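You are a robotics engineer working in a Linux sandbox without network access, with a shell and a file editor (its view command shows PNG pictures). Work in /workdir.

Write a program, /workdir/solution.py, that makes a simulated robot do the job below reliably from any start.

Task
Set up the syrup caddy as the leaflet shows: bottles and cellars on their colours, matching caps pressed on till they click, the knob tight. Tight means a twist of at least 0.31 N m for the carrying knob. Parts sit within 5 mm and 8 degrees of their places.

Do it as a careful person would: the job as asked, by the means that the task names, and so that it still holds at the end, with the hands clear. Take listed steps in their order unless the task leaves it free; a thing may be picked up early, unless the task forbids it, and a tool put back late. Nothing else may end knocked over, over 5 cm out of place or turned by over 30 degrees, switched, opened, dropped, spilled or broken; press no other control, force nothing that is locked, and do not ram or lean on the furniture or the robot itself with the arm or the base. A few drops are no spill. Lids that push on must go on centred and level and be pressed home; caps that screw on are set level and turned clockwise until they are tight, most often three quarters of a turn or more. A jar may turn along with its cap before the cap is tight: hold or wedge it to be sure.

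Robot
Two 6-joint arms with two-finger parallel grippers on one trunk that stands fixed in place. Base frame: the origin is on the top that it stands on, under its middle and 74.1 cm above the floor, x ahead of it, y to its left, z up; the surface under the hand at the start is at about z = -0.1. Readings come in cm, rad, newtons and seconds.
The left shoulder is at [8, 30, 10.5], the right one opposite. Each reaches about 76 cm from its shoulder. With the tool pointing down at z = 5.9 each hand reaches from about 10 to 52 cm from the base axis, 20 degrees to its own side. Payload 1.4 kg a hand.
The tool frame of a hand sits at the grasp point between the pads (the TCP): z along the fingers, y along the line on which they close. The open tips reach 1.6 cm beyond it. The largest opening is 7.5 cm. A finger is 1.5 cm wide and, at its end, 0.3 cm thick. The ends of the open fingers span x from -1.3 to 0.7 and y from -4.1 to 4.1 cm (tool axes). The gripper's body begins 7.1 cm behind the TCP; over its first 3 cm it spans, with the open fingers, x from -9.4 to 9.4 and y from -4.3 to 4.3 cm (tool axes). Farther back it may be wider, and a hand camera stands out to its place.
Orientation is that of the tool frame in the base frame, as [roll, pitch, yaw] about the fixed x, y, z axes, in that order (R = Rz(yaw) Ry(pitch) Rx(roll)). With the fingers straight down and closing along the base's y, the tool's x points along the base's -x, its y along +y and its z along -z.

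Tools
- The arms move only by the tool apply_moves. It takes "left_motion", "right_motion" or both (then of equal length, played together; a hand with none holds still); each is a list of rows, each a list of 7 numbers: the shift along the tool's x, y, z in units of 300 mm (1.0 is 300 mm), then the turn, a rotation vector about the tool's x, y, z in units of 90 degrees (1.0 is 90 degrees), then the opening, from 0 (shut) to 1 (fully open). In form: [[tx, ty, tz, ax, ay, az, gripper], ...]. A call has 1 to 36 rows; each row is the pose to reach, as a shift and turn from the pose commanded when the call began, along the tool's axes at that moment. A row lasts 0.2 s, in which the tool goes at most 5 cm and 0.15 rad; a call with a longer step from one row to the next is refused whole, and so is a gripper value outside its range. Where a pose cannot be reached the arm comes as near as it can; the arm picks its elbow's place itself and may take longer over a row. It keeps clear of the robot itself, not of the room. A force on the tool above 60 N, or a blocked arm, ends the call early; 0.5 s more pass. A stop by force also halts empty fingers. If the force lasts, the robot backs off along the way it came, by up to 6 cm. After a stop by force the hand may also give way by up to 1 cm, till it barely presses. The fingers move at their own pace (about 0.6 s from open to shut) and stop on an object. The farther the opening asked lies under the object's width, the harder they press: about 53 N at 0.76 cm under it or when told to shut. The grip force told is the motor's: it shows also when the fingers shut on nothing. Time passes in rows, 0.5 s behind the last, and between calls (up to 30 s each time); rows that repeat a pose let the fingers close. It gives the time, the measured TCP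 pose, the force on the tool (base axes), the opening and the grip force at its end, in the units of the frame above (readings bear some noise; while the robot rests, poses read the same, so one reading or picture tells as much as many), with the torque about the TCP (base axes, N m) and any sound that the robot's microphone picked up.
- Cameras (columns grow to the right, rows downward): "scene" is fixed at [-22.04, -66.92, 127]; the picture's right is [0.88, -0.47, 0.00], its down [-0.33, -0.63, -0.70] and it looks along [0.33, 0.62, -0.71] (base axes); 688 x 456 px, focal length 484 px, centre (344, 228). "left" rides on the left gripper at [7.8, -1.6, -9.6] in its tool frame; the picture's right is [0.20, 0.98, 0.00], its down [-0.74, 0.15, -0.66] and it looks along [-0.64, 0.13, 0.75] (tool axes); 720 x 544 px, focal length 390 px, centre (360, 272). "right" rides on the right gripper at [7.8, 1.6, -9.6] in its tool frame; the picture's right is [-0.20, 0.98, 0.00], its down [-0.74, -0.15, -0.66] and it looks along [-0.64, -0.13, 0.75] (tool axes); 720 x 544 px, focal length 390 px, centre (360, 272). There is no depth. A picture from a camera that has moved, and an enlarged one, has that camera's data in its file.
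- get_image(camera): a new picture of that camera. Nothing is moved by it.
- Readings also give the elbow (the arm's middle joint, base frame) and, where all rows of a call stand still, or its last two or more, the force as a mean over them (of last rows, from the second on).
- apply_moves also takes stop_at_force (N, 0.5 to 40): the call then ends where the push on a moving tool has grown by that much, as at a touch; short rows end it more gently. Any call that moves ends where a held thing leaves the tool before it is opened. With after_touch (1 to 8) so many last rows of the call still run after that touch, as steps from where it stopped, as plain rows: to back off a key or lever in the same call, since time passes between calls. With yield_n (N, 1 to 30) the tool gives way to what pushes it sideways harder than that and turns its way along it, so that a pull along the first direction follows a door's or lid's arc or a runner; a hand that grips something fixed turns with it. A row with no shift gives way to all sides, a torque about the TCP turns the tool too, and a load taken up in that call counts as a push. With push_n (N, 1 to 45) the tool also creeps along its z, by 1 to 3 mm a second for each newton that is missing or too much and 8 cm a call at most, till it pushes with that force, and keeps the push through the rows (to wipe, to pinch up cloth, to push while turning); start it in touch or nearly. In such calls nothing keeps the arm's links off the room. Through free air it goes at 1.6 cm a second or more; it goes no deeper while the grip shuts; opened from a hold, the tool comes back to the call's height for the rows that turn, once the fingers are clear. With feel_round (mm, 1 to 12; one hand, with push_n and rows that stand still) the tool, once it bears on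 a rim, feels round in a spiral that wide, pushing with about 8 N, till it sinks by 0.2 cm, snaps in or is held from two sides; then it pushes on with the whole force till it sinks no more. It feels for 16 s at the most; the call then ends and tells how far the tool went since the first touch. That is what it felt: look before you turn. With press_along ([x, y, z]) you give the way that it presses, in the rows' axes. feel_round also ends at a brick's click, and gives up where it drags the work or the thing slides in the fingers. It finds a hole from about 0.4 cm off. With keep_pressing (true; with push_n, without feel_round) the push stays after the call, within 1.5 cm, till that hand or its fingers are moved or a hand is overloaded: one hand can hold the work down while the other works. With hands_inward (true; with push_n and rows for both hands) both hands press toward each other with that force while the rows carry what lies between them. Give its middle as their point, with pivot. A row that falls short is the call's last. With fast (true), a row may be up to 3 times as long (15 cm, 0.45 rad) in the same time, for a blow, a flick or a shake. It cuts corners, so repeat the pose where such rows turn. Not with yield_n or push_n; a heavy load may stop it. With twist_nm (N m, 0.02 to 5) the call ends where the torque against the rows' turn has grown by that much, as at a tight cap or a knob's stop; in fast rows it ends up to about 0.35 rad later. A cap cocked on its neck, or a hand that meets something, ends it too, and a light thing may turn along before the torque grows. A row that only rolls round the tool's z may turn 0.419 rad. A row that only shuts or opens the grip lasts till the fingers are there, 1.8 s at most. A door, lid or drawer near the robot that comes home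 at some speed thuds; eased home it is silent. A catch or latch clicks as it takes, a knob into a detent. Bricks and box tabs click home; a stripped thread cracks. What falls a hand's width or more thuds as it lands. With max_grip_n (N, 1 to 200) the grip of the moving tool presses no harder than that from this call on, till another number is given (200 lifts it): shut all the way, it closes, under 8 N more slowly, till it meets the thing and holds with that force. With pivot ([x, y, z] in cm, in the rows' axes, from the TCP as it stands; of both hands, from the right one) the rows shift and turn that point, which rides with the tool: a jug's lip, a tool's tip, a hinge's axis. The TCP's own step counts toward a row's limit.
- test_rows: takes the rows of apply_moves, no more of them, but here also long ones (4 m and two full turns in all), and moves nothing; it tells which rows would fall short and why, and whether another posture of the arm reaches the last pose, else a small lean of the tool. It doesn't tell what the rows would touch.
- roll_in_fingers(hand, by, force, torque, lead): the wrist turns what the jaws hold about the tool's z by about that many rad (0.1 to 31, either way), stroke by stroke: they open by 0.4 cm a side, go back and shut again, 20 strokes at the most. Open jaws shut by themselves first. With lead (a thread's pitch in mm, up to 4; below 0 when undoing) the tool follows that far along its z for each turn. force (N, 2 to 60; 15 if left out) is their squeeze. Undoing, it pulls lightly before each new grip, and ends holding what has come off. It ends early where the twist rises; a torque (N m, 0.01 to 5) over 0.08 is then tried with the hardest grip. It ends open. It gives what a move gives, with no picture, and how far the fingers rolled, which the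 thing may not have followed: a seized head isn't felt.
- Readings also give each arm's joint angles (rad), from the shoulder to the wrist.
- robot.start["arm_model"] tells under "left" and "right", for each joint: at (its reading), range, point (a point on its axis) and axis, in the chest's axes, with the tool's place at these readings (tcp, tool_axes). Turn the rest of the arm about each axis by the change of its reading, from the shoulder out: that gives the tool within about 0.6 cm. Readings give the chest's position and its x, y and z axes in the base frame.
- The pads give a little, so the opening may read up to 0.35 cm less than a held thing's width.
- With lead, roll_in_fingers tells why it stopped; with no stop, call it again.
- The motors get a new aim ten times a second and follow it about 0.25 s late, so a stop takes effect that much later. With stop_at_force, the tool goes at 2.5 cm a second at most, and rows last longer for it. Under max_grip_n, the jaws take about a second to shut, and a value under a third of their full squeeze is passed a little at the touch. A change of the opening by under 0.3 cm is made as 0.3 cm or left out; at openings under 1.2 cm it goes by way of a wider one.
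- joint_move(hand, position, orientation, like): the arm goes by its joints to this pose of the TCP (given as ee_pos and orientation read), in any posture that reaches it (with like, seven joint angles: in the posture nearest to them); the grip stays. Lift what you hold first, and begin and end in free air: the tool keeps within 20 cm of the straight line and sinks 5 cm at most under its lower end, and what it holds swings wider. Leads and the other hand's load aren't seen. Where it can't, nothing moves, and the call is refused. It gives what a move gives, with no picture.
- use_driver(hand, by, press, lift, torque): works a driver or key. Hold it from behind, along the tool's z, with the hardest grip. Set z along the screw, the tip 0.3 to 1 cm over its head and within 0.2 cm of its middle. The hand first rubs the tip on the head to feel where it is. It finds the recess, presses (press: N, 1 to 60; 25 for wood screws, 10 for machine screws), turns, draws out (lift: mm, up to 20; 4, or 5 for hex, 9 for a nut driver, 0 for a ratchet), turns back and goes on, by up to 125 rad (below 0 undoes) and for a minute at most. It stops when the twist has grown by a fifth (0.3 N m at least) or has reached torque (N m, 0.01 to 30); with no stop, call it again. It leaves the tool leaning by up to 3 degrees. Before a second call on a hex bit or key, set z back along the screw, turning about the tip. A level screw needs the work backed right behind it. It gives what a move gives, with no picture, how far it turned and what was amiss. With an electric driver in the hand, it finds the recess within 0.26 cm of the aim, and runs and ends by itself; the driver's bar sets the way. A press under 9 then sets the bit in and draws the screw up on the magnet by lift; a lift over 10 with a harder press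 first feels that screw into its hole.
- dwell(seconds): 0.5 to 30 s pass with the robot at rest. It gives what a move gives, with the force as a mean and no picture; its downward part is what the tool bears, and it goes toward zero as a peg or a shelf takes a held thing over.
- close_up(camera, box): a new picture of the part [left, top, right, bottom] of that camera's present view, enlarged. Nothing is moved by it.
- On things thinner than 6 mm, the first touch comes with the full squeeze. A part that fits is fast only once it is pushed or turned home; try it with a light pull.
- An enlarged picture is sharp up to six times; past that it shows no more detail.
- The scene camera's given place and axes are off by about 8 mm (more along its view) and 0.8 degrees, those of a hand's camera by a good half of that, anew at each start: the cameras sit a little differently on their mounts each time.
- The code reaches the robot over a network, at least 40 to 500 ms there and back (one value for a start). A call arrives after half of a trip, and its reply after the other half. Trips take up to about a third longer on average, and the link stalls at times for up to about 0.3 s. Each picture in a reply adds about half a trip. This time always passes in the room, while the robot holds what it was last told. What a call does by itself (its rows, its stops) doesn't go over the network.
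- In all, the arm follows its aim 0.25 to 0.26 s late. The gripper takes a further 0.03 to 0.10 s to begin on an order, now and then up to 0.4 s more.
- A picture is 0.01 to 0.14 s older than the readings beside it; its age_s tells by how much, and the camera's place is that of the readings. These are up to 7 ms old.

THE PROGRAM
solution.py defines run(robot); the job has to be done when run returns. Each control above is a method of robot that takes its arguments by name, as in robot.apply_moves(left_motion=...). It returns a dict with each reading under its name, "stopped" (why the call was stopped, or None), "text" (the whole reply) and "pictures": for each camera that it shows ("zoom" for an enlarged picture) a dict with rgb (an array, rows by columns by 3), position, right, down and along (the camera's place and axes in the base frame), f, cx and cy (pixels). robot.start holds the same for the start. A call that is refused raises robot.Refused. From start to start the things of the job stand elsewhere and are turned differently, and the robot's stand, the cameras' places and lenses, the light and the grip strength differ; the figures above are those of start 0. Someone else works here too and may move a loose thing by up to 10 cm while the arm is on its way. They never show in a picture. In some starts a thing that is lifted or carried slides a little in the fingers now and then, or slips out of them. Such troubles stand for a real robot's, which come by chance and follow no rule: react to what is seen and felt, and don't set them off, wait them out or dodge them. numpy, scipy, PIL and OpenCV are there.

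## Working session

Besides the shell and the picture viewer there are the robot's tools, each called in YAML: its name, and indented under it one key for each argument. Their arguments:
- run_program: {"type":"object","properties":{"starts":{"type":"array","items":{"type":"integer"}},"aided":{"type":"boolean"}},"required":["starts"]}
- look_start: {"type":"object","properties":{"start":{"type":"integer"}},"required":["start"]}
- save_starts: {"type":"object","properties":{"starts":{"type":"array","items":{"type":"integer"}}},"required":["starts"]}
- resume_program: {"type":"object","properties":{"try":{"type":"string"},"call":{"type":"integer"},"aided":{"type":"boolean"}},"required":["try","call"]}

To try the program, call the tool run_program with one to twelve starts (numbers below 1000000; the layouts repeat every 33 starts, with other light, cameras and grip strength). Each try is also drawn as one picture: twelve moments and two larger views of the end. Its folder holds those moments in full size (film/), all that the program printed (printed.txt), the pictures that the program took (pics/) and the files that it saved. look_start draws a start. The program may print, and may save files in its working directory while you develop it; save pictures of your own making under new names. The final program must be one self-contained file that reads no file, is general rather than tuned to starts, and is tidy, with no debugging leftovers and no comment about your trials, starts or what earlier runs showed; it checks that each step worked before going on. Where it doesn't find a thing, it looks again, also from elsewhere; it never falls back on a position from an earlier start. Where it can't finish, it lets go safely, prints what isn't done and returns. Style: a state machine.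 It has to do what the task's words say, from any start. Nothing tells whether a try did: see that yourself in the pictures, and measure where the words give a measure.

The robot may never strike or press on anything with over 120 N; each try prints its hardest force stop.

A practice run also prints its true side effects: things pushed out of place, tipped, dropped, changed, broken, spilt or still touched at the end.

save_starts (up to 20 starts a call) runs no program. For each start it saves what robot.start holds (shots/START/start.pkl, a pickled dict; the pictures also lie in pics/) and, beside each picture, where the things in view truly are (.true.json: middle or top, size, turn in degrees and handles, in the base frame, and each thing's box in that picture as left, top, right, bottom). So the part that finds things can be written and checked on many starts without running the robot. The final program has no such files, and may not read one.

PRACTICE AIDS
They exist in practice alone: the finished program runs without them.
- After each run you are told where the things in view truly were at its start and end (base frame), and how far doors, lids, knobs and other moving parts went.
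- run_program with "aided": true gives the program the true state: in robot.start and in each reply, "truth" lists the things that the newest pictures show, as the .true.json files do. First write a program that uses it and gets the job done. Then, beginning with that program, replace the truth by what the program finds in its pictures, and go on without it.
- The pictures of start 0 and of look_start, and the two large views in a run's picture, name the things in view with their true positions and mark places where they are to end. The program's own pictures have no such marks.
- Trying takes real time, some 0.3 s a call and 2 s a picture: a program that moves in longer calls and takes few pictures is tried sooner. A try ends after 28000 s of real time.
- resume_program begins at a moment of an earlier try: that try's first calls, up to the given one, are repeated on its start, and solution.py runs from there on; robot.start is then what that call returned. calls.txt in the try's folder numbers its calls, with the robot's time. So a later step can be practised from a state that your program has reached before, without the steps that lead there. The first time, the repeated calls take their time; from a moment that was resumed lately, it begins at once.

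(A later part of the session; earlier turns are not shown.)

```bash
cd /workdir/dev; sed -n 1,330p p7_job.py
```

```text
from p6_plan import *  # DEV


# ----------------------------------------------------------------- the job

class Job:
    """A state machine: each state is a method that returns the next state."""

    GRIP, HARDEST = 30.0, 200.0     # limits of the grip, N
    PATIENCE = 9                    # setbacks that one part may cause
    TABLE = np.array([(x, y, 4.5) for x in np.arange(10, 60, 3) for y in np.arange(-60, 57, 3)])

    def __init__(self, robot):
        self.robot, self.scene = robot, Scene(robot.start)
        self.arms = [Arm(robot, hand, self.scene.calibration.models[hand]) for hand in HANDS]
        self.planner = Planner(self.scene, self.arms, robot.start)
        self.calibrated = []                    # the arms whose errors are known
        self.shots = []                         # shots of the table that have yet to be searched
        self.step, self.grasp = None, None
        self.spot = None                        # where the part in hand can be set down
        self.target = None                      # the tool's pose with that part seated
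        self.idle_twists = [0.08]               # what the twist reads while the knob turns freely
        self.setbacks = collections.Counter()

    def work(self, state):
        while state:
            checkpoint(self, state.__name__)  # DEV
            if STOP in (state.__name__, self.step and self.step.name): return  # DEV
            try:
                state = state()
            except (Trouble, self.robot.Refused) as trouble:
                print("%s: %s" % (state.__name__, trouble))
                trace("TROUBLE", state.__name__, trouble, self.step and true_of(self.step.name))  # DEV
                self.setbacks[self.step] += 1
                if self.grasp and (self.setbacks[self.step] > 1 or not isinstance(trouble, Moved)):
                    self.planner.failed[self.step.name].append(self.grasp)
                state = self.recover if self.setbacks[self.step] < self.PATIENCE + 3 else self.report

    @property
    def thing(self):
        return self.scene.things[self.step.name]

    @property
    def arm(self):
        return self.grasp.arm

    def seat(self, step):
        return self.scene.things[step.mate].pose @ step.seat

    def sits(self, step, higher=0.0):
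        """Whether a part is on its seat, or at most so much higher."""
        offset = inverse(self.seat(step)) @ self.scene.things[step.name].pose
        miss = offset[:3, 3] - UP * np.clip(offset[2, 3], 0, higher)
        return np.linalg.norm(miss) < 0.45 and lean_of(offset) < 7 * DEG

    def undone(self):
        parts = [(step, self.scene.things[step.name]) for step in STEPS]
        return [step for step, thing in parts if not thing.placed or step.finish and not thing.fastened]

    def take_turn(self, arm):
        """Give the room to this arm."""
        for other in self.arms:
            if other is not arm or arm.astray:
                self.planner.park(other)
        return arm

    # ----- finding things

    def begin(self):
        """Raise the hands over all that stands on the table, and draw them back."""
        for arm in self.arms:
            raised = shift(*arm.chain.foot) @ turn(2, arm.aim[0]) @ shift(25, 0, 23) @ hand_turn(0, 25 * DEG)
            posture = arm.chain.solve(raised)
            arm.move([posture, posture * (0, 1, 1, 1, 1, 1)], 4.0)
            arm.restate_aim()
            self.planner.park(arm)
        return self.calibrate

    def scan(self, arm, centre, width, shots):
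        """One more shot of the table round a point, of the part that the shots have shown least."""
        weights = np.exp(-0.5 * (((self.TABLE[:, :2] - centre) / width) ** 2).sum(1))
        for shot in shots:
            weights *= 1 - 0.6 * self.planner.sight(arm, shot.camera()[None], self.TABLE, 27)[0]
        wanted = weights > 0.02 * weights.max()
        return self.planner.look(self.take_turn(arm), self.TABLE[wanted], weights[wanted], 27, shots[-3:])

    def view(self, arm, thing, pose, distance, earlier):
        """A shot of a thing at this pose (of the sign, a shot of its face), from another side than the earlier ones."""
        points = apply(pose, np.vstack(thing.shape.edges)[::3, :3])
        normal = pose[:3, 1] if thing.name == "sign" else UP
        return self.planner.look(self.take_turn(arm), points, np.ones(len(points)), distance, earlier, normal)

    def views(self, thing, pose, distance):
        """Such shots from three sides."""
        shots = []
        for _ in range(3):
            shots.append(self.view(self.scout(pose[:2, 3]), thing, pose, distance, shots))
            self.scene.observe(shots[-1])
        return shots

    def calibrate(self):
        """An arm finds the caddy's base and views it from several sides, which shows the arm's errors."""
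        caddy, arm = self.scene.caddy, self.arms[len(self.calibrated)]
        shots, sighted = [], 0
        while sighted < 5:
            if len(shots) > 14:
                raise Trouble("the caddy's base was not found")
            if caddy.mark and (sighted == len(shots) or len(shots) % 2):
                shots.append(self.view(arm, caddy, caddy.pose, 26, shots))
            else:
                shots.append(self.scan(arm, caddy.pose[:2, 3] if caddy.mark else (30, 0), (8, 11), shots))
            sighted += self.scene.sight_caddy(shots[-1])
        tray = []
        for _ in range(5):
            tray.append(self.scan(arm, caddy.pose[:2, 3] + (7, 25 * np.sign(arm.chain.foot[1])), (10, 8), tray))
        self.shots += shots + tray
        self.calibrated.append(arm)
        return self.survey if self.calibrated == self.arms else self.calibrate

    def scout(self, centre):
        """The arm that is best placed to look at a point: a near one, with an empty hand."""
        return min(self.arms, key=lambda arm: np.linalg.norm(arm.chain.foot[:2] - centre) + 45 * bool(arm.load))

    def look_round(self, centre, width):
        for _ in range(3):
            self.shots.append(self.scan(self.scout(centre), centre, width, self.shots))
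            self.scene.observe(self.shots[-1])

    def haunt(self, thing, afield):
        """Where to look for a thing: where it was last, or else where the others of its tray have stood."""
        if thing.last_seen is not None and not afield:
            return tuple(thing.last_seen[:2, 3])
        company = [other.pose[:2, 3] for other in self.scene.resting() if other.rim == thing.rim]
        return tuple(np.mean(self.planner.footprints.get(thing.rim) or company or [self.scene.caddy.pose[:2, 3]], 0))

    def search_seats(self):
        """A part that got lost on its way may have fallen onto its seat, or be caught above it."""
        for step in STEPS:
            thing, mate = self.scene.things[step.name], self.scene.things[step.mate]
            if thing in self.scene.missing() and thing.last_seen is not None and mate.placed:
                self.scene.find_over(thing, self.seat(step), step.mouth, self.shots)
                thing.placed = bool(thing.mark) and self.sits(step, (step.mouth - 0.1) * bool(step.finish))
                thing.fastened = thing.fastened and (not thing.mark or self.sits(step))

    def search_fallen(self, thing, radius):
        """A part may have toppled: look closely at what seems to be it. Or it may have been caught on the caddy."""
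        scene, centre = self.scene, self.haunt(thing, False)
        poses = scene.toppled_poses(thing, self.shots, centre, radius)
        if poses:
            scene.confirm(thing, poses, self.views(thing, poses[0], 19))
        if not thing.mark and not scene.adrift and np.linalg.norm(scene.caddy.pose[:2, 3] - centre) < radius:
            shots = self.views(scene.caddy, shift(z=4) @ scene.caddy.pose, 24)
            scene.confirm(thing, scene.caught_poses(thing, shots), shots)

    def search(self):
        """Search the shots for all that is not known; look again, and farther afield, for the rest."""
        scene = self.scene
        for shot in self.shots:
            if not shot.sightings:
                scene.observe(shot)
        for radius, width in ((0, 6), (14, 9), (20, 13), (30, 20), (30, None)):
            if self.shots and scene.adrift:
                scene.find_assembly(self.shots)
            if self.shots:
                scene.search_table(scene.missing(), self.shots)
            if self.shots and not scene.adrift:
                self.search_seats()
            for thing in scene.missing():
                if thing.last_seen is not None or radius >= 20:
                    self.search_fallen(thing, radius)
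            centres = {self.haunt(thing, radius == 20) for thing in scene.missing()}
            centres |= {tuple(scene.caddy.pose[:2, 3])} if scene.adrift else set()
            if not centres or width is None:
                break
            for centre in centres:
                self.look_round(centre, width)
        self.shots = []
        for thing in scene.things.values():  # DEV
            if thing.last_seen is not None or not self.step: trace("  at", thing.name, thing.mark and np.r_[thing.pose[:3, 3], yaw_of(thing.pose) / DEG], true_of(thing.name))  # DEV
        self.planner.fence()
        if scene.adrift:
            raise Trouble("the caddy was not found again")

    def survey(self):
        self.search()
        if self.step and self.step not in self.undone():
            return self.check
        return self.carrying() if self.grasp and self.arm.load else self.next_step

    # ----- moving a part to its seat

    def next_step(self):
        """Keep to the leaflet's order; among parts of one kind, take the one that has caused the least trouble."""
        kinds = itertools.groupby(self.undone(), key=lambda step: step.name.split()[-1])
        self.step, self.grasp = next((min(steps, key=self.setbacks.__getitem__) for _, steps in kinds), None), None
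        return self.pick if self.step else self.finish

    def holds(self):
        """Whether the fingers are on the part. One that is carried may have slid to where it is narrower."""
        least = max(self.grasp.width - (0.8 if self.arm.load else 0.4), 0.12)
        return least < self.arm.width() < self.grasp.width + 0.2

    def aim_at_part(self):
        """Look at the part to be taken and, in the first tries, at all round it; gives its pose."""
        shot = self.arm.shoot()
        fits = self.scene.observe(shot, [self.thing] if self.setbacks[self.step] > 2 else None)
        trace("hover", self.thing in fits and (fits[self.thing].seen, float(fits[self.thing].quality)), small_vector(shot.slip))  # DEV
        if not self.scene.review(fits, self.thing):
            raise Moved("things are not where they were")
        return shot.correction() @ self.thing.pose

    def pick(self):
        """Look at the part from above, take it and lift it."""
        thing = self.thing
        if not thing.mark:
            raise Trouble("the %s was not found" % thing.name)
        grasp = self.grasp = self.planner.plan(self.step, thing)
        trace("grasp", grasp.note, grasp.relay is not None and grasp.relay[:2, 3])  # DEV
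        arm = self.take_turn(grasp.arm)
        arm.opening = grasp.width + SLACK
        T = thing.pose @ grasp.taking
        heights = np.linspace(max(grasp.clear, 13 - T[2, 3]), grasp.clear, 8)
        postures = arm.model.joints_for(shift(z=heights) @ T)
        k = np.argmax(np.r_[arm.model.room(postures[:-1]) > 0.03, True])
        self.planner.travel(arm, postures[k])
        pose, height = self.aim_at_part(), heights[k]
        if height > grasp.clear + 1.5:
            arm.move(arm.line(pose @ grasp.taking, height, grasp.clear), 1.5)
            pose, height = self.aim_at_part(), grasp.clear
        T = pose @ grasp.taking
        arm.move(arm.line(T, height, 0), 1.5)
        arm.settle(T, PAD, 0.2, 2)
        arm.news = ""
        arm.grip(grasp.width, self.GRIP)
        trace("gripped", arm.width(), grasp.width, arm.reply[arm.hand + "_grasp_force"], arm.miss(T, PAD))  # DEV
        if not self.holds():
            thing.lose(pose)
            raise Trouble("the fingers did not get the %s" % thing.name)
        if thing.placed:
            self.target = shift(z=self.seat(self.step)[2, 3] - thing.pose[2, 3]) @ T
            return self.fastening()
        thing.mark, thing.held = None, True
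        centred = shift(y=-apply(inverse(arm.tool()) @ T, PAD)[1])
        arm.load, arm.load_pose = thing, centred @ inverse(arm.tool()) @ pose
        self.spot = pose if grasp.relay is None else grasp.relay @ grasp.setting @ inverse(grasp.taking)
        stop = self.planner.rise(arm, 11, 2.0)
        if stop:
            raise Trouble(stop)
        return self.carrying()

    def carrying(self):
        return self.line_up if self.grasp.relay is None else self.set_down

    def aim_at_seat(self):
        """Look at the part in the fingers and at its seat; gives the tool's pose with the part seated."""
        arm, thing = self.arm, self.thing
        shot = arm.shoot()
        fit = self.scene.find_load(shot, thing, arm.load_pose)
        if not self.holds() or fit and fit.quality < 0.25:
            raise Trouble("the %s does not sit in the fingers as it should" % thing.name)
        if fit:
            arm.load_pose = arm.model.eye() @ fit.pose
        in_view = inverse(arm.model.eye()) @ arm.load_pose
        if not self.scene.review(self.scene.follow(shot, [(thing.shape, in_view, 0.1)])):
            raise Moved("the caddy is not where it was")
        arm.load_pose = arm.model.eye() @ in_view
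        return shot.correction() @ self.seated_tool()

    def seated_tool(self):
        """The tool's pose with the part seated. If the arm can no longer take it, the part has to be taken anew."""
        arm, grasp = self.arm, self.grasp
        T = self.seat(self.step) @ grasp.setting @ inverse(grasp.taking) @ inverse(arm.load_pose)
        if arm.model.room(arm.line(T, self.step.mouth + HOVER, grasp.slide)).min() < -0.015:
            grasp.relay = self.spot
            raise Trouble("the %s cannot reach its seat as it is held" % self.step.name)
        return T

    def line_up(self):
        """Carry the part over its seat and bring it in line by sight."""
        arm, hover = self.arm, shift(z=self.step.mouth + HOVER)
        self.take_turn(arm)
        self.planner.travel(arm, arm.model.joints_for(hover @ self.seated_tool()))
        self.target = self.aim_at_seat()
        arm.settle(hover @ self.target, arm.load_pose[:3, 3], 0.1, 2)
        self.target = self.aim_at_seat()
        return self.insert

    def passes(self, T, point):
        """Lower the part at this pose, deeper if that leaves doubt; whether this point of it gets through the gate."""
        arm, gate, lag = self.arm, self.step.gate, self.arm.lag()
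        before = arm.miss(T, point)  # DEV
        arm.move(arm.line(T, gate + 0.35, gate - 0.6) + lag, 0.25)
        trace("peck", (T - self.target)[:2, 3], before - UP * gate, arm.miss(T, point) - UP * gate, arm.force())  # DEV
        depth = gate - arm.miss(T, point)[2]
        if gate < 2 or not 0.2 < depth < 0.5:
            return depth > 0.3
        arm.move(arm.line(T, gate - 0.6, gate - 1.1) + lag, 0.25)
        trace("deeper", depth, gate - arm.miss(T, point)[2], arm.force())  # DEV
        return gate - arm.miss(T, point)[2] > depth + 0.25

    def dab(self, seated, point):
        """Dab the part down lightly, along a spiral if need be, till this point of it has passed the gate.

        Gives the shift on the level at which it did, and by how much the joints trail their aim there."""
        arm, step = self.arm, self.step
        for k in range(8 + 6 * min(self.setbacks[step], 3)):
            aside = shift(*0.8 * step.play * np.sqrt(k) * np.array([np.cos(2.4 * k), np.sin(2.4 * k)]))
            T = aside @ seated
            arm.settle(shift(z=step.gate + 0.35) @ T, point, step.play / 2, 3)
            if self.passes(T, point):
                return aside, arm.aim - arm.model.joints_for(shift(z=step.gate - 0.6) @ T)
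        raise Trouble("the %s does not go in" % step.name)

    def corner_first(self):
        """Put one corner of the sign into the slot, slide it to the slot's end and stand the sign upright there."""
        arm, step, half_width = self.arm, self.step, self.thing.shape.high[0]

        def leaning(side, lean, inward):
            corner = self.target @ arm.load_pose @ shift(x=side * half_width)
            return corner @ shift(x=-side * inward) @ turn(1, side * lean) @ inverse(corner) @ self.target

        def ease(side):
            q = arm.line(leaning(side, SIGN_LEAN, 0.0), step.gate + 1, step.gate - 0.6)
            return min(self.planner.clearance(arm, q, self.grasp.width).min(), 20 * arm.model.room(q).min())

        side = max((-1, 1), key=ease)
        trace("corner", side, ease(1), ease(-1))  # DEV
        aside, lag = self.dab(leaning(side, SIGN_LEAN, 0.5), apply(arm.load_pose, (side * half_width, 0, 0)))
        poses = leaning(side, SIGN_LEAN * np.array([1, 0.5, 0, 0]), np.array([-0.45, -0.45, -0.45, 0]))
        arm.move(arm.model.joints_for(shift(z=step.gate - 0.6) @ aside @ poses) + lag, 0.4)
```

```bash
cd /workdir/dev; sed -n 330,572p p7_job.py; cat ed.py
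```

```text
        arm.move(arm.model.joints_for(shift(z=step.gate - 0.6) @ aside @ poses) + lag, 0.4)
        trace("stood", arm.miss(self.target, arm.load_pose[:3, 3]) - UP * step.gate, arm.force())  # DEV
        return aside, lag

    def seek_spot(self, foot, lag):
        """The plate has play on the post: keep to the side of its hole that is nearest to the spot on the base.

        Gives the height that the part has got down to, and by how much the joints trail their aim there."""
        arm, step = self.arm, self.step
        to_spot = (self.scene.caddy.pose @ step.seat - self.seat(step))[:2, 3]
        trace("to spot", to_spot)  # DEV
        if step.mate != "guide plate" or np.linalg.norm(to_spot) < 0.12:
            return step.gate - 0.6, lag
        self.target = shift(*np.clip(to_spot, -0.2, 0.2)) @ self.target
        arm.move(arm.line(self.target, step.gate - 0.6, 0.5) + lag, 0.8)
        arm.settle(shift(z=0.5) @ self.target, foot, 0.06, 2)
        trace("at spot", arm.miss(self.target, foot), arm.force())  # DEV
        return 0.5, arm.lag()

    def insert(self):
        """Get the part through its gate and lower it."""
        arm, step, foot = self.arm, self.step, self.arm.load_pose[:3, 3]
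        aside, lag = self.corner_first() if step.name == "sign" else self.dab(self.target, foot)
        self.target = aside @ self.target
        height, lag = self.seek_spot(foot, lag)
        arm.move(arm.line(self.target, height, self.grasp.slide) + lag, 0.8)
        trace("down", self.grasp.slide, arm.miss(self.target, foot), arm.force())  # DEV
        height = max(arm.miss(self.target, foot)[2], 0.0)
        if height > min(self.grasp.slide + 1.8, step.gate - 0.6) and not step.finish:
            raise Trouble("the %s jams on its way in" % step.name)
        self.thing.rests_at(shift(z=height * bool(step.finish)) @ self.seat(step), 0.1, 1.5, (0.1, 0.7))
        self.thing.placed, self.thing.fastened, arm.load = True, False, None
        return self.fastening()

    def fastening(self):
        return {"screw": self.screw, "press": self.press, None: self.release}[self.step.finish]

    def arc(self, start, end, height):
        """The joint angles that turn the knob clockwise between two angles, so far over its seat."""
        axis = shift(*apply(self.target, PAD))
        turns = turn(2, -np.linspace(start, end, 9))
        return self.arm.model.joints_for(shift(z=height) @ axis @ turns @ inverse(axis) @ self.target)

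    def slacken(self, height):
        """Stop twisting and pressing the knob; gives the angle that the hand has got to."""
        angle = -yaw_of(self.arm.tool() @ inverse(self.target))
        self.arm.move(self.arc(angle, angle, height), 1.0)
        return angle

    def centre_on_knob(self):
        """The caddy may creep while the knob is turned: keep the axis of the strokes on the knob."""
        shot, knob = self.arm.shoot(), self.thing
        fit = self.scene.match(shot, knob, knob.pose, spread((0.5, 0.5, 0.15), 0.7), 1.0)
        if fit and fit.quality > Scene.GOOD:
            place = apply(shot.camera() @ fit.pose @ self.grasp.taking, PAD)[:2]
            trace("centre", fit.seen, float(fit.quality), place - apply(self.target, PAD)[:2], place - apply(self.arm.tool(), PAD)[:2], (shot.camera() @ fit.pose - knob.pose)[2, 3], true_of("caddy"))  # DEV
            self.target = shift(*place - apply(self.target, PAD)[:2]) @ self.target
            self.scene.unsettle(motion=shift(*place - knob.pose[:2, 3]))
        else: trace("centre failed", fit and (fit.seen, fit.quality))  # DEV

    def regrip(self, angle, height, look=True):
        """Let go of the knob, turn the hand back from this angle and take hold again with the hardest grip."""
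        self.arm.open(self.grasp.width + SLACK)
        self.arm.move(self.arc(angle, 0, height), 4.0)
        if look:
            self.centre_on_knob()
            self.arm.move(self.arc(0, 0, height), 1.0)
        self.arm.grip(self.grasp.width, self.HARDEST)
        if not self.holds():
            self.scene.adrift = True
            raise Trouble("the fingers did not get the knob")

    def twist(self):
        """The twist on the knob, without what the joints' friction adds to it."""
        return self.arm.twist() - np.median(self.idle_twists)

    def screw(self):
        """Run the knob down its thread, stroke by stroke, and feel for the moment when it bears on the spacer."""
        arm, knob = self.arm, self.thing
        height = knob.pose[2, 3] - self.seat(self.step)[2, 3]
        arm.grip(self.grasp.width, self.HARDEST)
        for stroke in range(48):
            angles, push = (np.linspace(0, STROKE, 2), 2.0) if height > 0.22 else (np.linspace(0, STROKE, 5), 5.0)
            for start, end in zip(angles, angles[1:]):
                arm.move(arm.pressing(self.arc(start, end, height), push), 3.5)
                trace("stroke", self.twist() < 0.17, height, arm.miss(self.target, PAD), arm.twist(), arm.force(), arm.width())  # DEV
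                if self.twist() > 0.17:
                    self.regrip(self.slacken(height), height)
                    return self.tighten
                self.idle_twists.append(arm.twist())
            height = max(height - THREAD_PITCH * STROKE / (2 * np.pi), 0.0)
            knob.rests_at(shift(z=height) @ self.seat(self.step), 0.1, 1.5, (0.1, 0.7))
            self.regrip(self.slacken(height), height, look=stroke % 3 == 0)
        raise Trouble("the knob does not get tight")

    def wrench(self, height, push):
        """Turn the knob on in small steps, pressing it down so hard; gives the twist that it took."""
        arm, twists, angles = self.arm, [0.0], np.linspace(0, STROKE, 21)
        for start, end in zip(angles, angles[1:]):
            arm.move(arm.pressing(self.arc(start, end, height), push), 0.5)
            twists.append(self.twist())
            trace("tighten", end / DEG, twists[-1], arm.miss(self.target, PAD), arm.force(), arm.lag()[3:] / DEG, arm.width())  # DEV
            stalls = len(twists) > 6 and sum(twists[-3:]) < sum(twists[-6:-3]) + 0.15
            slides = arm.miss(self.target, PAD)[2] < height - 0.6 - 0.022 * push
            if np.mean(twists[-2:]) > TIGHT + 0.18 or stalls or slides:
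                break
        return np.convolve(twists, (0.5, 0.5)).max()

    def tighten(self):
        """Tighten the knob. If the caddy turns along with it, press the caddy harder onto the table."""
        height, best = self.thing.pose[2, 3] - self.seat(self.step)[2, 3], 0.0
        for push in (13, 25, 37, 3):
            best = max(best, self.wrench(height, push))
            angle = self.slacken(height)
            if best > TIGHT + 0.15:
                break
            self.regrip(angle, height)
            if best < 0.12:
                return self.screw
        self.scene.adrift = True
        if best < TIGHT + 0.07:
            raise Trouble("the knob took only %.2f N m" % best)
        print("The knob is tight: %.2f N m." % best)
        self.thing.fastened = True
        return self.release

    def bear_down(self, T):
        """Press straight down at this pose, harder and harder; True once the cap has clicked."""
        arm, posture = self.arm, self.arm.model.joints_for(T)
        for force in (12, 20, 27, 34, 42, 49):
            stop = arm.play(arm.rows(arm.pressing([posture], force), 0.5))
            trace("press", force, arm.miss(T, PAD), small_vector(arm.tool() @ inverse(T))[3:] / DEG, arm.force(), arm.width())  # DEV
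            if arm.clicked():
                break
            if stop:
                raise Trouble(stop)
        arm.play(arm.rows([posture], 1.0))
        return arm.clicked()

    def press(self):
        """Press the cap home as it is held or, if the pads slide, with the fingertips on its top."""
        arm, cap = self.arm, self.thing
        arm.grip(self.grasp.width, self.HARDEST)
        cap.fastened = self.bear_down(self.target)
        if not cap.fastened:
            on_top = shift(z=1.75 - apply(self.grasp.taking, PAD)[2]) @ self.target @ shift(z=PAD[2] - FINGER[0][0])
            arm.open(self.grasp.width + SLACK)
            arm.move(arm.line(on_top, 0.8, 0.8), 1.0)
            arm.open(2.2)
            arm.settle(shift(z=0.3) @ on_top, PAD, 0.1, 2)
            cap.fastened = self.bear_down(on_top)
            self.planner.rise(arm, 0.8)
        if not cap.fastened:
            cap.placed = self.setbacks[self.step] % 2 == 0  # by turns: press it again, or take it off and start anew
            raise Trouble("the %s did not click" % cap.name)
        cap.rests_at(self.seat(self.step), 0.1, 1.5, (0.1, 0.7))
        return self.release

    def let_go(self):
        arm = self.arm
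        arm.open(self.grasp.width + SLACK)
        over_post = np.linalg.norm((arm.tool() - self.scene.caddy.pose)[:2, 3]) < 2.5
        self.planner.rise(arm, max(self.grasp.clear, POST_TOP + 4.5 - arm.tool()[2, 3] if over_post else 0))

    def release(self):
        self.let_go()
        self.scene.unsettle()
        if self.scene.adrift:
            self.search()
        return self.check

    def check(self):
        """See that the part sits on its seat, from another side if need be. The sign has to show its face."""
        arm = self.arm if self.grasp else self.scout(self.thing.pose[:2, 3])
        thing, shots, qualities = self.thing, [arm.shoot()], []
        while True:
            fits = self.scene.follow(shots[-1])
            offset = inverse(self.seat(self.step)) @ thing.pose  # DEV
            trace("check", thing in fits and (fits[thing].seen, float(fits[thing].quality), len(fits[thing].paint)), offset[:3, 3], lean_of(offset) / DEG, true_of(thing.name), true_of("caddy"))  # DEV
            if not self.scene.review(fits):
                thing.lose(thing.pose)
                raise Moved("the caddy is not where it was")
            if thing in fits and (thing.name != "sign" or len(fits[thing].paint) >= 3):
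                qualities.append(fits[thing].quality)
            shown = qualities and (max(qualities) > Scene.GOOD or len(shots) > 3 and np.median(qualities) > Scene.FAIR)
            if shown and self.sits(self.step):
                return self.next_step
            if len(shots) == 5:
                thing.lose(thing.pose)
                self.shots = shots
                raise Trouble("the %s is not on its seat" % thing.name)
            shots.append(self.view(arm, thing, thing.pose, 16, shots))

    # ----- setbacks and the end

    def set_down(self):
        """Stand the part in the fingers on a free spot."""
        arm, spot = self.take_turn(self.arm), self.spot if self.grasp.relay is None else self.grasp.relay
        spot, T = self.planner.landing(self.grasp, spot, self.spot @ inverse(arm.load_pose))
        self.planner.travel(arm, arm.line(T, 3, 0)[0])
        arm.move(arm.line(T, 3, -0.2), 0.6)
        self.thing.rests_at(spot, 0.5, 3, (0.15, 1.0))
        self.let_go()
        return self.next_step if self.setbacks[self.step] < self.PATIENCE else self.finish

    def recover(self):
        """Get the hand clear, see whether it still holds its part, and go on from there."""
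        weary = self.setbacks[self.step] >= self.PATIENCE
        if self.grasp:
            arm = self.arm
            if arm.load and (arm.dropped() or not self.holds()):
                arm.load.lose(arm.tool() @ arm.load_pose)
                arm.load = None
            if arm.load:
                self.planner.rise(arm, max(POST_TOP + 4.5 - (arm.tool() @ arm.load_pose)[2, 3], 1.0))
            else:
                self.let_go()
                self.grasp = None
        if self.grasp and (weary or self.setbacks[self.step] % 3 == 0):
            return self.set_down
        if weary:
            return self.finish
        self.scene.adrift |= bool(self.grasp) and self.setbacks[self.step] % 3 == 2
        return self.survey if self.calibrated == self.arms else self.calibrate

    def finish(self):
        """Take the hands away."""
        self.grasp = None
        for arm in self.arms:
            self.planner.park(arm)
        return self.report

    def report(self):
        for step in self.undone():
            state = "is not fastened" if self.scene.things[step.name].placed else "is not in its place"
            print("Not done: the %s %s." % (step.name, state))
        if not self.undone():
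            print("The caddy is set up.")


def run(robot):
    job = Job(robot)
    job.work(job.begin)
import os
def sub(p,*pairs):
    p=os.path.join('/workdir/dev',p); s=open(p).read()
    for a,b in zip(pairs[::2],pairs[1::2]):
        assert s.count(a)==1,(s.count(a),a)
        s=s.replace(a,b)
    open(p,'w').write(s)
def between(p,a,b,new):
    p=os.path.join('/workdir/dev',p); s=open(p).read(); i=s.index(a); j=s.index(b,i) if b else len(s)
    open(p,'w').write(s[:i]+new+s[j:])
```

```bash
cd /workdir/runs; ls | tail -20; grep -n "in hand" 057_start234/trace.txt | cut -c1-260; ls 057_start234 | head -80; cat ../dev/devtools.py
```

```text
051_start214
052_start214
053_start201
053_start202
053_start204
053_start205
053_start207
053_start210
053_start212
053_start217
053_start231
053_start236
053_start242
053_start247
054_start231
055_start231
056_start234
056_start241
056_start245
057_start234
33:[175|472|82] in hand (78, 0.34, array([-0.14,  0.23, -0.14,  1.03,  0.37, -0.  ])) (108, 0.46, array([  0.19,   0.02,   1.51,  -1.25, -11.7 ,  -0.01])) [ 36.9  -1.1   2.4 -77.    1. ]
39:[178|476|82] in hand (83, 0.36, array([ 0.18, -0.03,  0.2 ,  0.57, -0.18, -0.  ])) (83, 0.51, array([ 0.23, -0.13,  1.02, -1.34, -3.75, -0.09])) [ 37.   -1.5   1.5 -76.    3. ]
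56:[186|488|83] in hand (77, 0.32, array([-0.18,  0.05, -0.17,  0.01,  0.72,  0.02])) (77, 0.41, array([-0.02, -0.06,  1.28,  0.11,  1.64,  0.02])) [ 37.   -1.3   2.  -77.    3. ]
62:[189|492|84] in hand (77, 0.32, array([0.09, 0.  , 0.03, 0.92, 0.14, 0.01])) (90, 0.32, array([ 0.31, -0.02,  0.9 ,  0.32, -6.17, -0.17])) [ 36.9  -1.4   1.5 -77.    3. ]
84:[206|539|90] in hand (81, 0.29, array([ 0.12, -0.04,  0.11, -0.28,  0.34,  0.01])) (95, 0.41, array([ 0.12, -0.08,  0.97, -1.53, -3.9 , -0.12])) [ 37.   -1.3   1.9 -78.    2. ]
90:[208|542|91] in hand (79, 0.41, array([-0.11, -0.02, -0.1 , -0.82,  0.22,  0.01])) (77, 0.47, array([-0.06, -0.06,  1.18, -1.07, -0.63, -0.03])) [ 37.   -1.2   1.9 -78.    2. ]
116:[228|582|95] in hand (90, 0.79, array([-0.02, -0.  , -0.  , -0.04, -0.04,  0.01])) (88, 0.78, array([ 0.  ,  0.02, -0.01,  0.36, -0.22,  0.02])) [28.9 -0.8  3.9 40.   4. ]
122:[231|587|96] in hand (89, 0.76, array([ 0.03,  0.01, -0.  ,  0.2 , -0.18,  0.  ])) (89, 0.72, array([ 0.03,  0.01, -0.  ,  0.15, -0.27,  0.02])) [29.2 -0.6  4.2 40.   4. ]
151:[248|618|100] in hand (73, 1.01, array([0.  , 0.02, 0.03, 0.04, 0.01, 0.01])) (74, 0.95, array([-0.  ,  0.02,  0.03,  0.23, -0.1 , -0.02])) [ 37.   -1.    4.5 -94.    1. ]
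157:[251|622|101] in hand (73, 0.92, array([-0.01, -0.  ,  0.01,  0.2 , -0.13, -0.01])) (72, 0.94, array([-0.  , -0.  ,  0.  ,  0.21, -0.15,  0.  ])) [ 37.   -1.3   4.1 -94.    0. ]
calls.txt
ckpt_0140.pkl
ckpt_0165.pkl
ckpt_0173.pkl
ckpt_0178.pkl
ckpt_0183.pkl
ckpt_0184.pkl
ckpt_0189.pkl
ckpt_0194.pkl
ckpt_0195.pkl
ckpt_0203.pkl
ckpt_0208.pkl
ckpt_0214.pkl
ckpt_0215.pkl
ckpt_0219.pkl
ckpt_0226.pkl
ckpt_0231.pkl
ckpt_0236.pkl
ckpt_0238.pkl
ckpt_0239.pkl
ckpt_0246.pkl
ckpt_0251.pkl
ckpt_0254.pkl
ckpt_0256.pkl
ckpt_0257.pkl
film
film.png
pics
printed.txt
shot_045.pkl
shot_046.pkl
shot_047.pkl
shot_048.pkl
shot_049.pkl
shot_050.pkl
shot_051.pkl
shot_052.pkl
shot_053.pkl
shot_054.pkl
shot_055.pkl
shot_056.pkl
shot_057.pkl
shot_058.pkl
shot_059.pkl
shot_060.pkl
shot_061.pkl
shot_062.pkl
shot_063.pkl
shot_064.pkl
shot_065.pkl
shot_066.pkl
shot_067.pkl
shot_068.pkl
shot_069.pkl
shot_070.pkl
shot_071.pkl
shot_072.pkl
shot_073.pkl
solution.py
trace.txt
# development aids (not part of the final program)
import pickle, time as _time, builtins, io, base64, zlib, copy, sys, os
import numpy as np, cv2
np.set_printoptions(precision=2, suppress=True, linewidth=220)
_LOG=[]; _T0=_time.time(); _STATE={'t':0,'calls':0,'n':0,'truth':{},'file':None,'live':False}
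def _fmt(a):
    if isinstance(a,(float,np.floating)): return '%.2f'%a
    return str(a)
def trace(*a):
    line='[%d|%.0f|%.0f] '%(_STATE['calls'],_STATE['t'],_time.process_time())+' '.join(map(_fmt,a))
    if _STATE['live']:
        with open('trace.txt','a') as f: f.write(line+'\n')
    else: print(line)
def heard(arm):
    r=arm.reply; _STATE['t']=r['t']
    extra=[l for l in r['text'].split('\n') if l.strip() and not l.startswith(('left_','right_','chest','t:','stops so far','left joints allow','right joints allow'))]
    if extra: trace('   heard',extra)
def keep(arm,picture):
    _STATE['n']+=1
    d=dict(hand=arm.hand,aim=arm.aim,width=arm.width(),pic=dict(picture,rgb=cv2.imencode('.png',picture['rgb'])[1]),truth=copy.deepcopy(_STATE['truth']),
           load=arm.load and arm.load.name,load_pose=arm.load_pose,errors=arm.model.errors.copy(),mount=arm.model.mount)
    pickle.dump(d,open('shot_%03d.pkl'%_STATE['n'],'wb')); trace('shot',_STATE['n'],arm.hand)
NAMES={'caddy':'syrup caddy base','yellow bottle':'maple syrup bottle','red bottle':'cherry syrup bottle','blue bottle':'blueberry syrup bottle','green bottle':'apple syrup bottle',
 'white cellar':'small salt cellar','black cellar':'small pepper cellar','guide plate':'guide plate','short spacer':'short spacer','long spacer':'long spacer','sign':'hotcake sign','knob':'carrying knob',
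 **{c+' cap':c+' pour cap' for c in('yellow','red','blue','green')}}
def true_of(name):
    t=_STATE['truth'].get(NAMES[name])
    if not t: return None
    p=np.array(t['centre'][:2]+[t['foot_top_z'][0]],float)
    if name=='caddy':
        a=np.radians(t['yaw']); p[:2]-=0.8*np.array([-np.sin(a),np.cos(a)])
    return np.r_[p,t['yaw'],t['tilt']]
class Counting:
    def __init__(self,robot):
        self._r=robot; self.start=robot.start; self.Refused=robot.Refused; _STATE['live']=True; self._note(robot.start)
    def _note(self,r):
        for t in r.get('truth') or []:
            if 'size' in t: _STATE['truth'][t['name']]=t
    def __getattr__(self,name):
        if name.startswith('_'): raise AttributeError(name)
        def call(**kw):
            _STATE['calls']+=1; r=getattr(self._r,name)(**kw); self._note(r); return r
        return call
class _Pickler(pickle.Pickler):
    def persistent_id(self,o):
        if isinstance(o,Counting): return ('robot',)
        if isinstance(o,type) and _G.get(o.__name__) is o and o.__module__==_G['Job'].__module__: return ('class',o.__name__)
        if type(o).__name__=='View': return ('view',o.f,tuple(o.centre))
        if type(o).__name__=='Step': return ('step',o.name)
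        if type(o).__name__=='Shape': return ('shape',self.shapes[id(o)])
def checkpoint(job,label):
    b=io.BytesIO(); p=_Pickler(b); p.shapes={id(t.shape):n for n,t in job.scene.things.items()}
    for arm in job.arms: arm.reply={k:v for k,v in arm.reply.items() if k!='pictures'}
    if label=='next_step':
        for s in job.scene.calibration.shots: s.view=None
    p.dump((job,label,dict(_STATE))); open('ckpt_%04d.pkl'%_STATE['calls'],'wb').write(b.getvalue()); trace('=====',label,job.step and job.step.name)
    if label in('survey','report'):
        import resource; trace('memory',resource.getrusage(0).ru_maxrss/1024)
def restore(data,robot,g):
    class R: start=None
    shapes={t.name:t.shape for t in g['make_things']()}
    class U(pickle.Unpickler):
        def persistent_load(self,i):
            if i[0]=='robot': return robot
            if i[0]=='class': return g[i[1]]
            if i[0]=='view': return g['View'](dict(rgb=np.zeros((544,720,3),np.uint8),f=i[1],cx=i[2][0]+.5,cy=i[2][1]+.5))
            if i[0]=='step': return next(s for s in g['STEPS'] if s.name==i[1])
            return shapes[i[1]]
    job,label,state=U(io.BytesIO(data)).load(); state.pop('live'); _STATE.update(state)
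    for t in job.scene.things.values(): t.wobble=2.5 if t.name=='sign' else .5
    job.planner.__dict__.setdefault('barred',{a:[] for a in job.arms})
    if not hasattr(job.planner,'yard'):
        import collections; job.planner.yard=None
        if not hasattr(job.planner,'stands'): job.planner.stands=collections.defaultdict(list); job.planner.trays={}
        if job.planner.footprints: job.planner.fence()
    if job.grasp: job.grasp.__dict__.setdefault('tried',[])
    return job,label
_G=globals()
for _n in('trace','heard','keep','true_of','checkpoint'): setattr(builtins,_n,globals()[_n])
```

```bash
cd /workdir/dev; sed -n 130,340p p4_scene.py
```

```text
    # The share of a shape's edges that has to show: to end a search, anywhere, and where it is expected.
    SURE, GOOD, FAIR = 0.72, 0.55, 0.4

    def __init__(self, start):
        self.calibration = Calibration(start)
        self.things = {thing.name: thing for thing in make_things()}
        self.caddy = self.things["caddy"]
        self.caddy.placed, self.caddy.rim = True, None
        self.adrift = False     # the caddy, with all on it, is not where it was

    def resting(self):
        return [thing for thing in self.things.values() if thing.mark]

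    def missing(self):
        return [thing for thing in self.things.values() if not thing.mark and not thing.held]

    def assembly(self):
        return [thing for thing in self.resting() if thing.placed]

    def whole(self):
        """The caddy and all on it, as one thing."""
        shape = Group([(thing.shape, inverse(self.caddy.pose) @ thing.pose) for thing in self.assembly()])
        whole = Thing("caddy", shape, BASE_HEIGHT, self.caddy.unevenness)
        whole.parts = self.assembly()
        return whole

    def blockers(self, shot, skip=(), extra=()):
        unturn = inverse(shot.camera())
        return [shot.own_hand(), *extra] + [(thing.shape, unturn @ thing.pose, 0.12)
                                            for thing in self.resting() if thing not in skip]

    def unhidden(self, eye, points):
        """Which points are not behind any thing; points within a thing count as its own."""
        clear = np.ones(len(points), bool)
        for thing in self.resting():
            local = apply(inverse(thing.pose), np.vstack([points, eye]))
            clear &= ~thing.shape.hides(local[-1], local[:-1], 0.0) | (thing.shape.distance(local[:-1]) < 0.05)
        return clear

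    def clashes(self, thing, pose):
        """Whether a part at this pose would be well inside another one; the plate with its holes does not count."""
        core = apply(pose, 0.7 * thing.shape.skin(1.1) + 0.3 * thing.shape.middle)
        return any((other.shape.distance(apply(inverse(other.pose), core)) < 0).mean() > 0.1
                   for other in self.resting() if other.name != "guide plate")

    def match(self, shot, thing, pose, covariance, reach, extra=()):
        """Fit a thing near a pose (in the table's frame); None if too little of it can show there."""
        view, shape = shot.view, thing.shape
        level, pose = inverse(pose) @ shift(*pose[:3, 3]), inverse(shot.camera()) @ pose
        distance = np.linalg.norm(apply(pose, shape.middle))
        if distance > 55 or not view.inside(view.project(apply(pose, shape.corners))).any():
            return None
        blockers = self.blockers(shot, thing.parts, extra)
        if len(view.outline(shape, pose, blockers)) < 30:
            return None
        step = max(2.0 * distance / view.f, reach / 8)
        yaw = min(3 * np.sqrt(covariance[5, 5]), 0.2) if shape.symmetry else 0
        offsets = level @ grid(step, reach, reach, yaw=yaw, lever=shape.high[:2].max()) @ inverse(level)
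        fit = view.locate(shape, pose, blockers, covariance, offsets, step)
        return fit if fit.seen >= 25 else None

    def follow(self, shot, extra=()):
        """Find the caddy and all on it as one body, so that its hidden parts keep up when it has slid; then each."""
        old, whole = self.caddy.pose, self.whole()
        stayed = self.match(shot, whole, old, spread(0.03, 0.1), 0.0, extra)
        slid = self.match(shot, whole, old, spread((0.6, 0.6, 0.05), (0.15, 0.15, 3)), 1.2, extra)
        trace("follow", *[f and (f.seen, round(float(f.quality), 2), to_vector(inverse(old) @ shot.camera() @ f.pose) / np.r_[1, 1, 1, DEG, DEG, DEG]) for f in (stayed, slid)])  # DEV
        if stayed and slid and slid.seen > 100 and slid.quality > max(0.5, stayed.quality):
            motion = upright(shot.camera() @ slid.pose, 0) @ inverse(upright(old, 0))
            if np.linalg.norm(apply(motion @ old - old, whole.shape.corners), axis=1).max() > 0.3:
                trace("SLID")  # DEV
                self.unsettle(motion=motion)
        return self.observe(shot, self.assembly(), extra)

    def observe(self, shot, things=None, extra=()):
        """Find known things in a shot and learn from them; gives the fits of those that should show."""
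        fits, accepted = {}, {}
        for thing in self.resting() if things is None else things:
            doubt = self.calibration.doubt(shot, thing.mark)
            reach = np.clip(2.5 * np.sqrt(doubt[0, 0] + doubt[1, 1]) + 0.2, 0.35, 1.5)
            fit = self.match(shot, thing, thing.pose, doubt + spread((0.15, 0.15, 0.02), 0.15), reach, extra)
            if fit is None:
                continue
            fits[thing] = fit
            if fit.quality > self.GOOD:
                expected = inverse(shot.camera()) @ thing.pose
                moved = np.linalg.norm((inverse(expected) @ fit.pose)[:2, 3]) > 0.2
                if moved and self.calibration.surprise(fit, expected, doubt) > 30:
                    trace("renewed", thing.name, (inverse(expected) @ fit.pose)[:3, 3], fit.quality)  # DEV
                    if fit.quality < 0.7 or fit.seen < 50:
                        continue
                    thing.rests_at(thing.pose, 0.5, 3)
                accepted[thing.mark] = fit
        self.calibration.add(shot, accepted)
        return fits

    def review(self, fits, wanted=None):
        """Give up the places of things that should show in a shot and do not; True if all is as it was."""
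        lost = [thing for thing, fit in fits.items() if not thing.placed
                and (fit.quality < 0.45 if thing is wanted else fit.quality < 0.3 and fit.seen > 60)]
        for thing in lost:
            thing.lose(thing.pose)
        members = [fit for thing, fit in fits.items() if thing.placed]
        seen = sum(fit.seen for fit in members)
        self.adrift |= sum(fit.seen * fit.quality for fit in members) < 0.45 * seen - 15
        trace("review", [(t.name, f.seen, round(float(f.quality), 2)) for t, f in fits.items() if f.quality < 0.6], seen, seen and sum(fit.seen * fit.quality for fit in members) / seen)  # DEV
        return not self.adrift and not lost

    def support(self, thing, pose, shots, sway=0.5, views=0):
        """How well the shots, at least so many, bear out that the thing is at about this pose; the pose they give."""
        height, lean = thing.unevenness
        covariance = level_spread(pose, (0.5, 0.5, height + 0.15), (lean + sway, lean + sway, 3))
        fits = [(shot, self.match(shot, thing, pose, covariance, 0.6)) for shot in shots]
        fits = [(shot.camera() @ fit.pose, fit) for shot, fit in fits if fit]
        weights = np.array([fit.seen * fit.quality ** 3 for _, fit in fits])
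        if weights.sum() < 1 or sum(fit.quality > 0.45 for _, fit in fits) < views:
            return 0.0, pose
        mean = weights @ np.array([to_vector(inverse(pose) @ place) for place, _ in fits]) / weights.sum()
        score = weights.sum() / (sum(fit.seen * fit.quality ** 2 for _, fit in fits) + 10)
        if any(clue[0] in PAINT for clue, _ in thing.shape.clues):
            paint = np.concatenate([fit.paint for _, fit in fits])
            score *= min(1.0, 2.5 * paint.sum() / (len(paint) + 8))
        return score, pose @ from_vector(mean)

    def support_askew(self, thing, pose, shots):
        """The same for a part that has come down near this pose with one side on something, such as a tray's rim."""
        middle = shift(*apply(pose, thing.shape.middle))
        leans = from_vector(np.c_[np.zeros((6, 3)), 13 * DEG * circle(6)])
        results = [self.support(thing, start, shots, 5) for start in middle @ leans @ inverse(middle) @ pose]
        _, pose = self.support(thing, max(results, key=lambda result: result[0])[1], shots, 3)
        return self.support(thing, pose, shots)

    def find(self, thing, chart):
        """Search the chart for a thing; gives its pose or None."""
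        taken = [(other.pose[:2, 3], other.shape.high[:2].min() + min(thing.shape.high[1], 1.0))
                 for other in self.resting() if other not in thing.parts]
        shots = [shot for shot, _ in chart.shots]
        results = [(0.0, None, 0.0)]
        for z in dict.fromkeys([thing.rest] if thing.last_seen is None else [thing.rest, TRAY_FLOOR, 0.0]):
            for pose in chart.candidates(thing.shape.clues, thing.shape.symmetry, z, taken):
                if results[-1][0] < self.SURE:
                    results.append((*self.support(thing, pose, shots), z))
        trace("find", thing.name, [(round(float(r[0]), 2), r[1][:2, 3].round(1).tolist()) for r in results[1:]])  # DEV
        score, pose, z = max(results, key=lambda result: result[0])
        if thing.last_seen is not None and 0.25 < score < self.SURE:
            rival, askew = self.support_askew(thing, pose, shots)
            trace("askew", rival, askew[:3, 3], lean_of(askew) / DEG, true_of(thing.name))  # DEV
            if rival > max(score + 0.15, 0.65):
                return askew
        if score < self.GOOD:
            return None
        pose = upright(pose, z)
        on_its_head = 180 in thing.shape.leans and self.support(thing, pose @ thing.lying(180), shots)[0] > score
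        return None if on_its_head else pose

    def find_over(self, thing, seat, height, shots):
        """Search the shots for a part on this seat or, less likely, up to so far over it; the sign may be cocked."""
        leans = (0, -8, 8, -16, 16, -24, 24) if thing.name == "sign" else [0]
        results = [self.support(thing, shift(z=z) @ seat @ turn(1, lean * DEG), shots[-6:])
                   for z in np.arange(0, height + 0.3, 0.5) for lean in leans]
        trace("over", thing.name, [(round(float(s), 2), (inverse(seat) @ p)[:3, 3].round(1).tolist(), round(lean_of(p) / DEG)) for s, p in sorted(results, key=lambda r: -r[0])[:4]])  # DEV
        score, pose = max(results, key=lambda result: result[0] + 0.1 * (result is results[0]))
        if score > self.FAIR:
            thing.rests_at(pose, 0.2, 2, (0.2, 2 * thing.wobble))
            for shot in shots:
                self.observe(shot, [thing])

    def sweep(self, thing, shots, centre, radius, leans, height, sway):
        """The likely poses, best first, of a part that leans by one of these angles on the level round the centre.

        It may be off by this height, and by a sway of so many degrees."""
        tiles = [(x, y, 0) for x, y in itertools.product(range(-24, 25, 8), repeat=2) if np.hypot(x, y) < radius]
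        counts = [24 if thing.shape.symmetry else 1 + int(23 * np.sin(lean * DEG)) for lean in leans]
        turns = [turn(2, 2 * np.pi * k / n) @ thing.lying(lean) for lean, n in zip(leans, counts) for k in range(n)]
        fits = []
        for shot, tile, turned in itertools.product(shots, tiles, turns):
            pose = shift(*np.add(centre, tile)) @ turned
            fit = self.match(shot, thing, pose, level_spread(pose, (9, 9, height), (sway, sway, 8)), 4.0)
            if fit and fit.quality > 0.25 and not self.clashes(thing, shot.camera() @ fit.pose):
                fits.append((fit.quality * fit.seen / (fit.seen + 20), shot.camera() @ fit.pose))
        return [pose for _, pose in sorted(fits, key=lambda fit: -fit[0])]

    def rank(self, thing, poses, shots, least, views):
        """The poses, refined and best first, that reach this score and show in so many of the shots."""
        results = [self.support(thing, self.support(thing, pose, shots, 4)[1], shots, 1, views) for pose in poses]
        trace("rank", thing.name, views, [(round(float(s), 2), p[:3, 3].round(1).tolist(), p[:3, 2].round(1).tolist()) for s, p in sorted(results, key=lambda r: -r[0])[:6]])  # DEV
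        return [pose for score, pose in sorted(results, key=lambda result: -result[0]) if score > least]

    def toppled_poses(self, thing, shots, centre, radius):
        """Where a part may lie on the ground within this radius of a point."""
        poses = self.sweep(thing, shots[-3:], (*centre, TRAY_FLOOR), radius, thing.shape.leans, 0.4, 4)
        return self.rank(thing, poses[:15], shots, 0.5, 1)

    def caught_poses(self, thing, shots):
        """Where a part may lean or lie on the caddy."""
        def touches(pose):
            return any(other.shape.distance(apply(inverse(other.pose) @ pose, thing.shape.skin(1.1))).min() < 0.8
                       for other in self.assembly())

        plate, leans = self.things["guide plate"], np.arange(0, max(thing.shape.leans, default=0) + 10, 22.5)
        deck = plate if plate.placed else self.caddy
        return list(itertools.islice(filter(touches, self.sweep(thing, shots, deck.pose[:3, 3], 12, leans, 1.5, 9)), 30))

    def confirm(self, thing, poses, shots):
        """Take the best of these poses for a fallen part's, if at least two of the shots bear it out."""
        for pose in self.rank(thing, poses, shots, self.GOOD, 2)[:1]:
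            thing.rests_at(self.read_sign(thing, pose, shots) if thing.name == "sign" else pose, 0.4, 4, (0.4, 4))
            for shot in shots:
                self.observe(shot, [thing])
```

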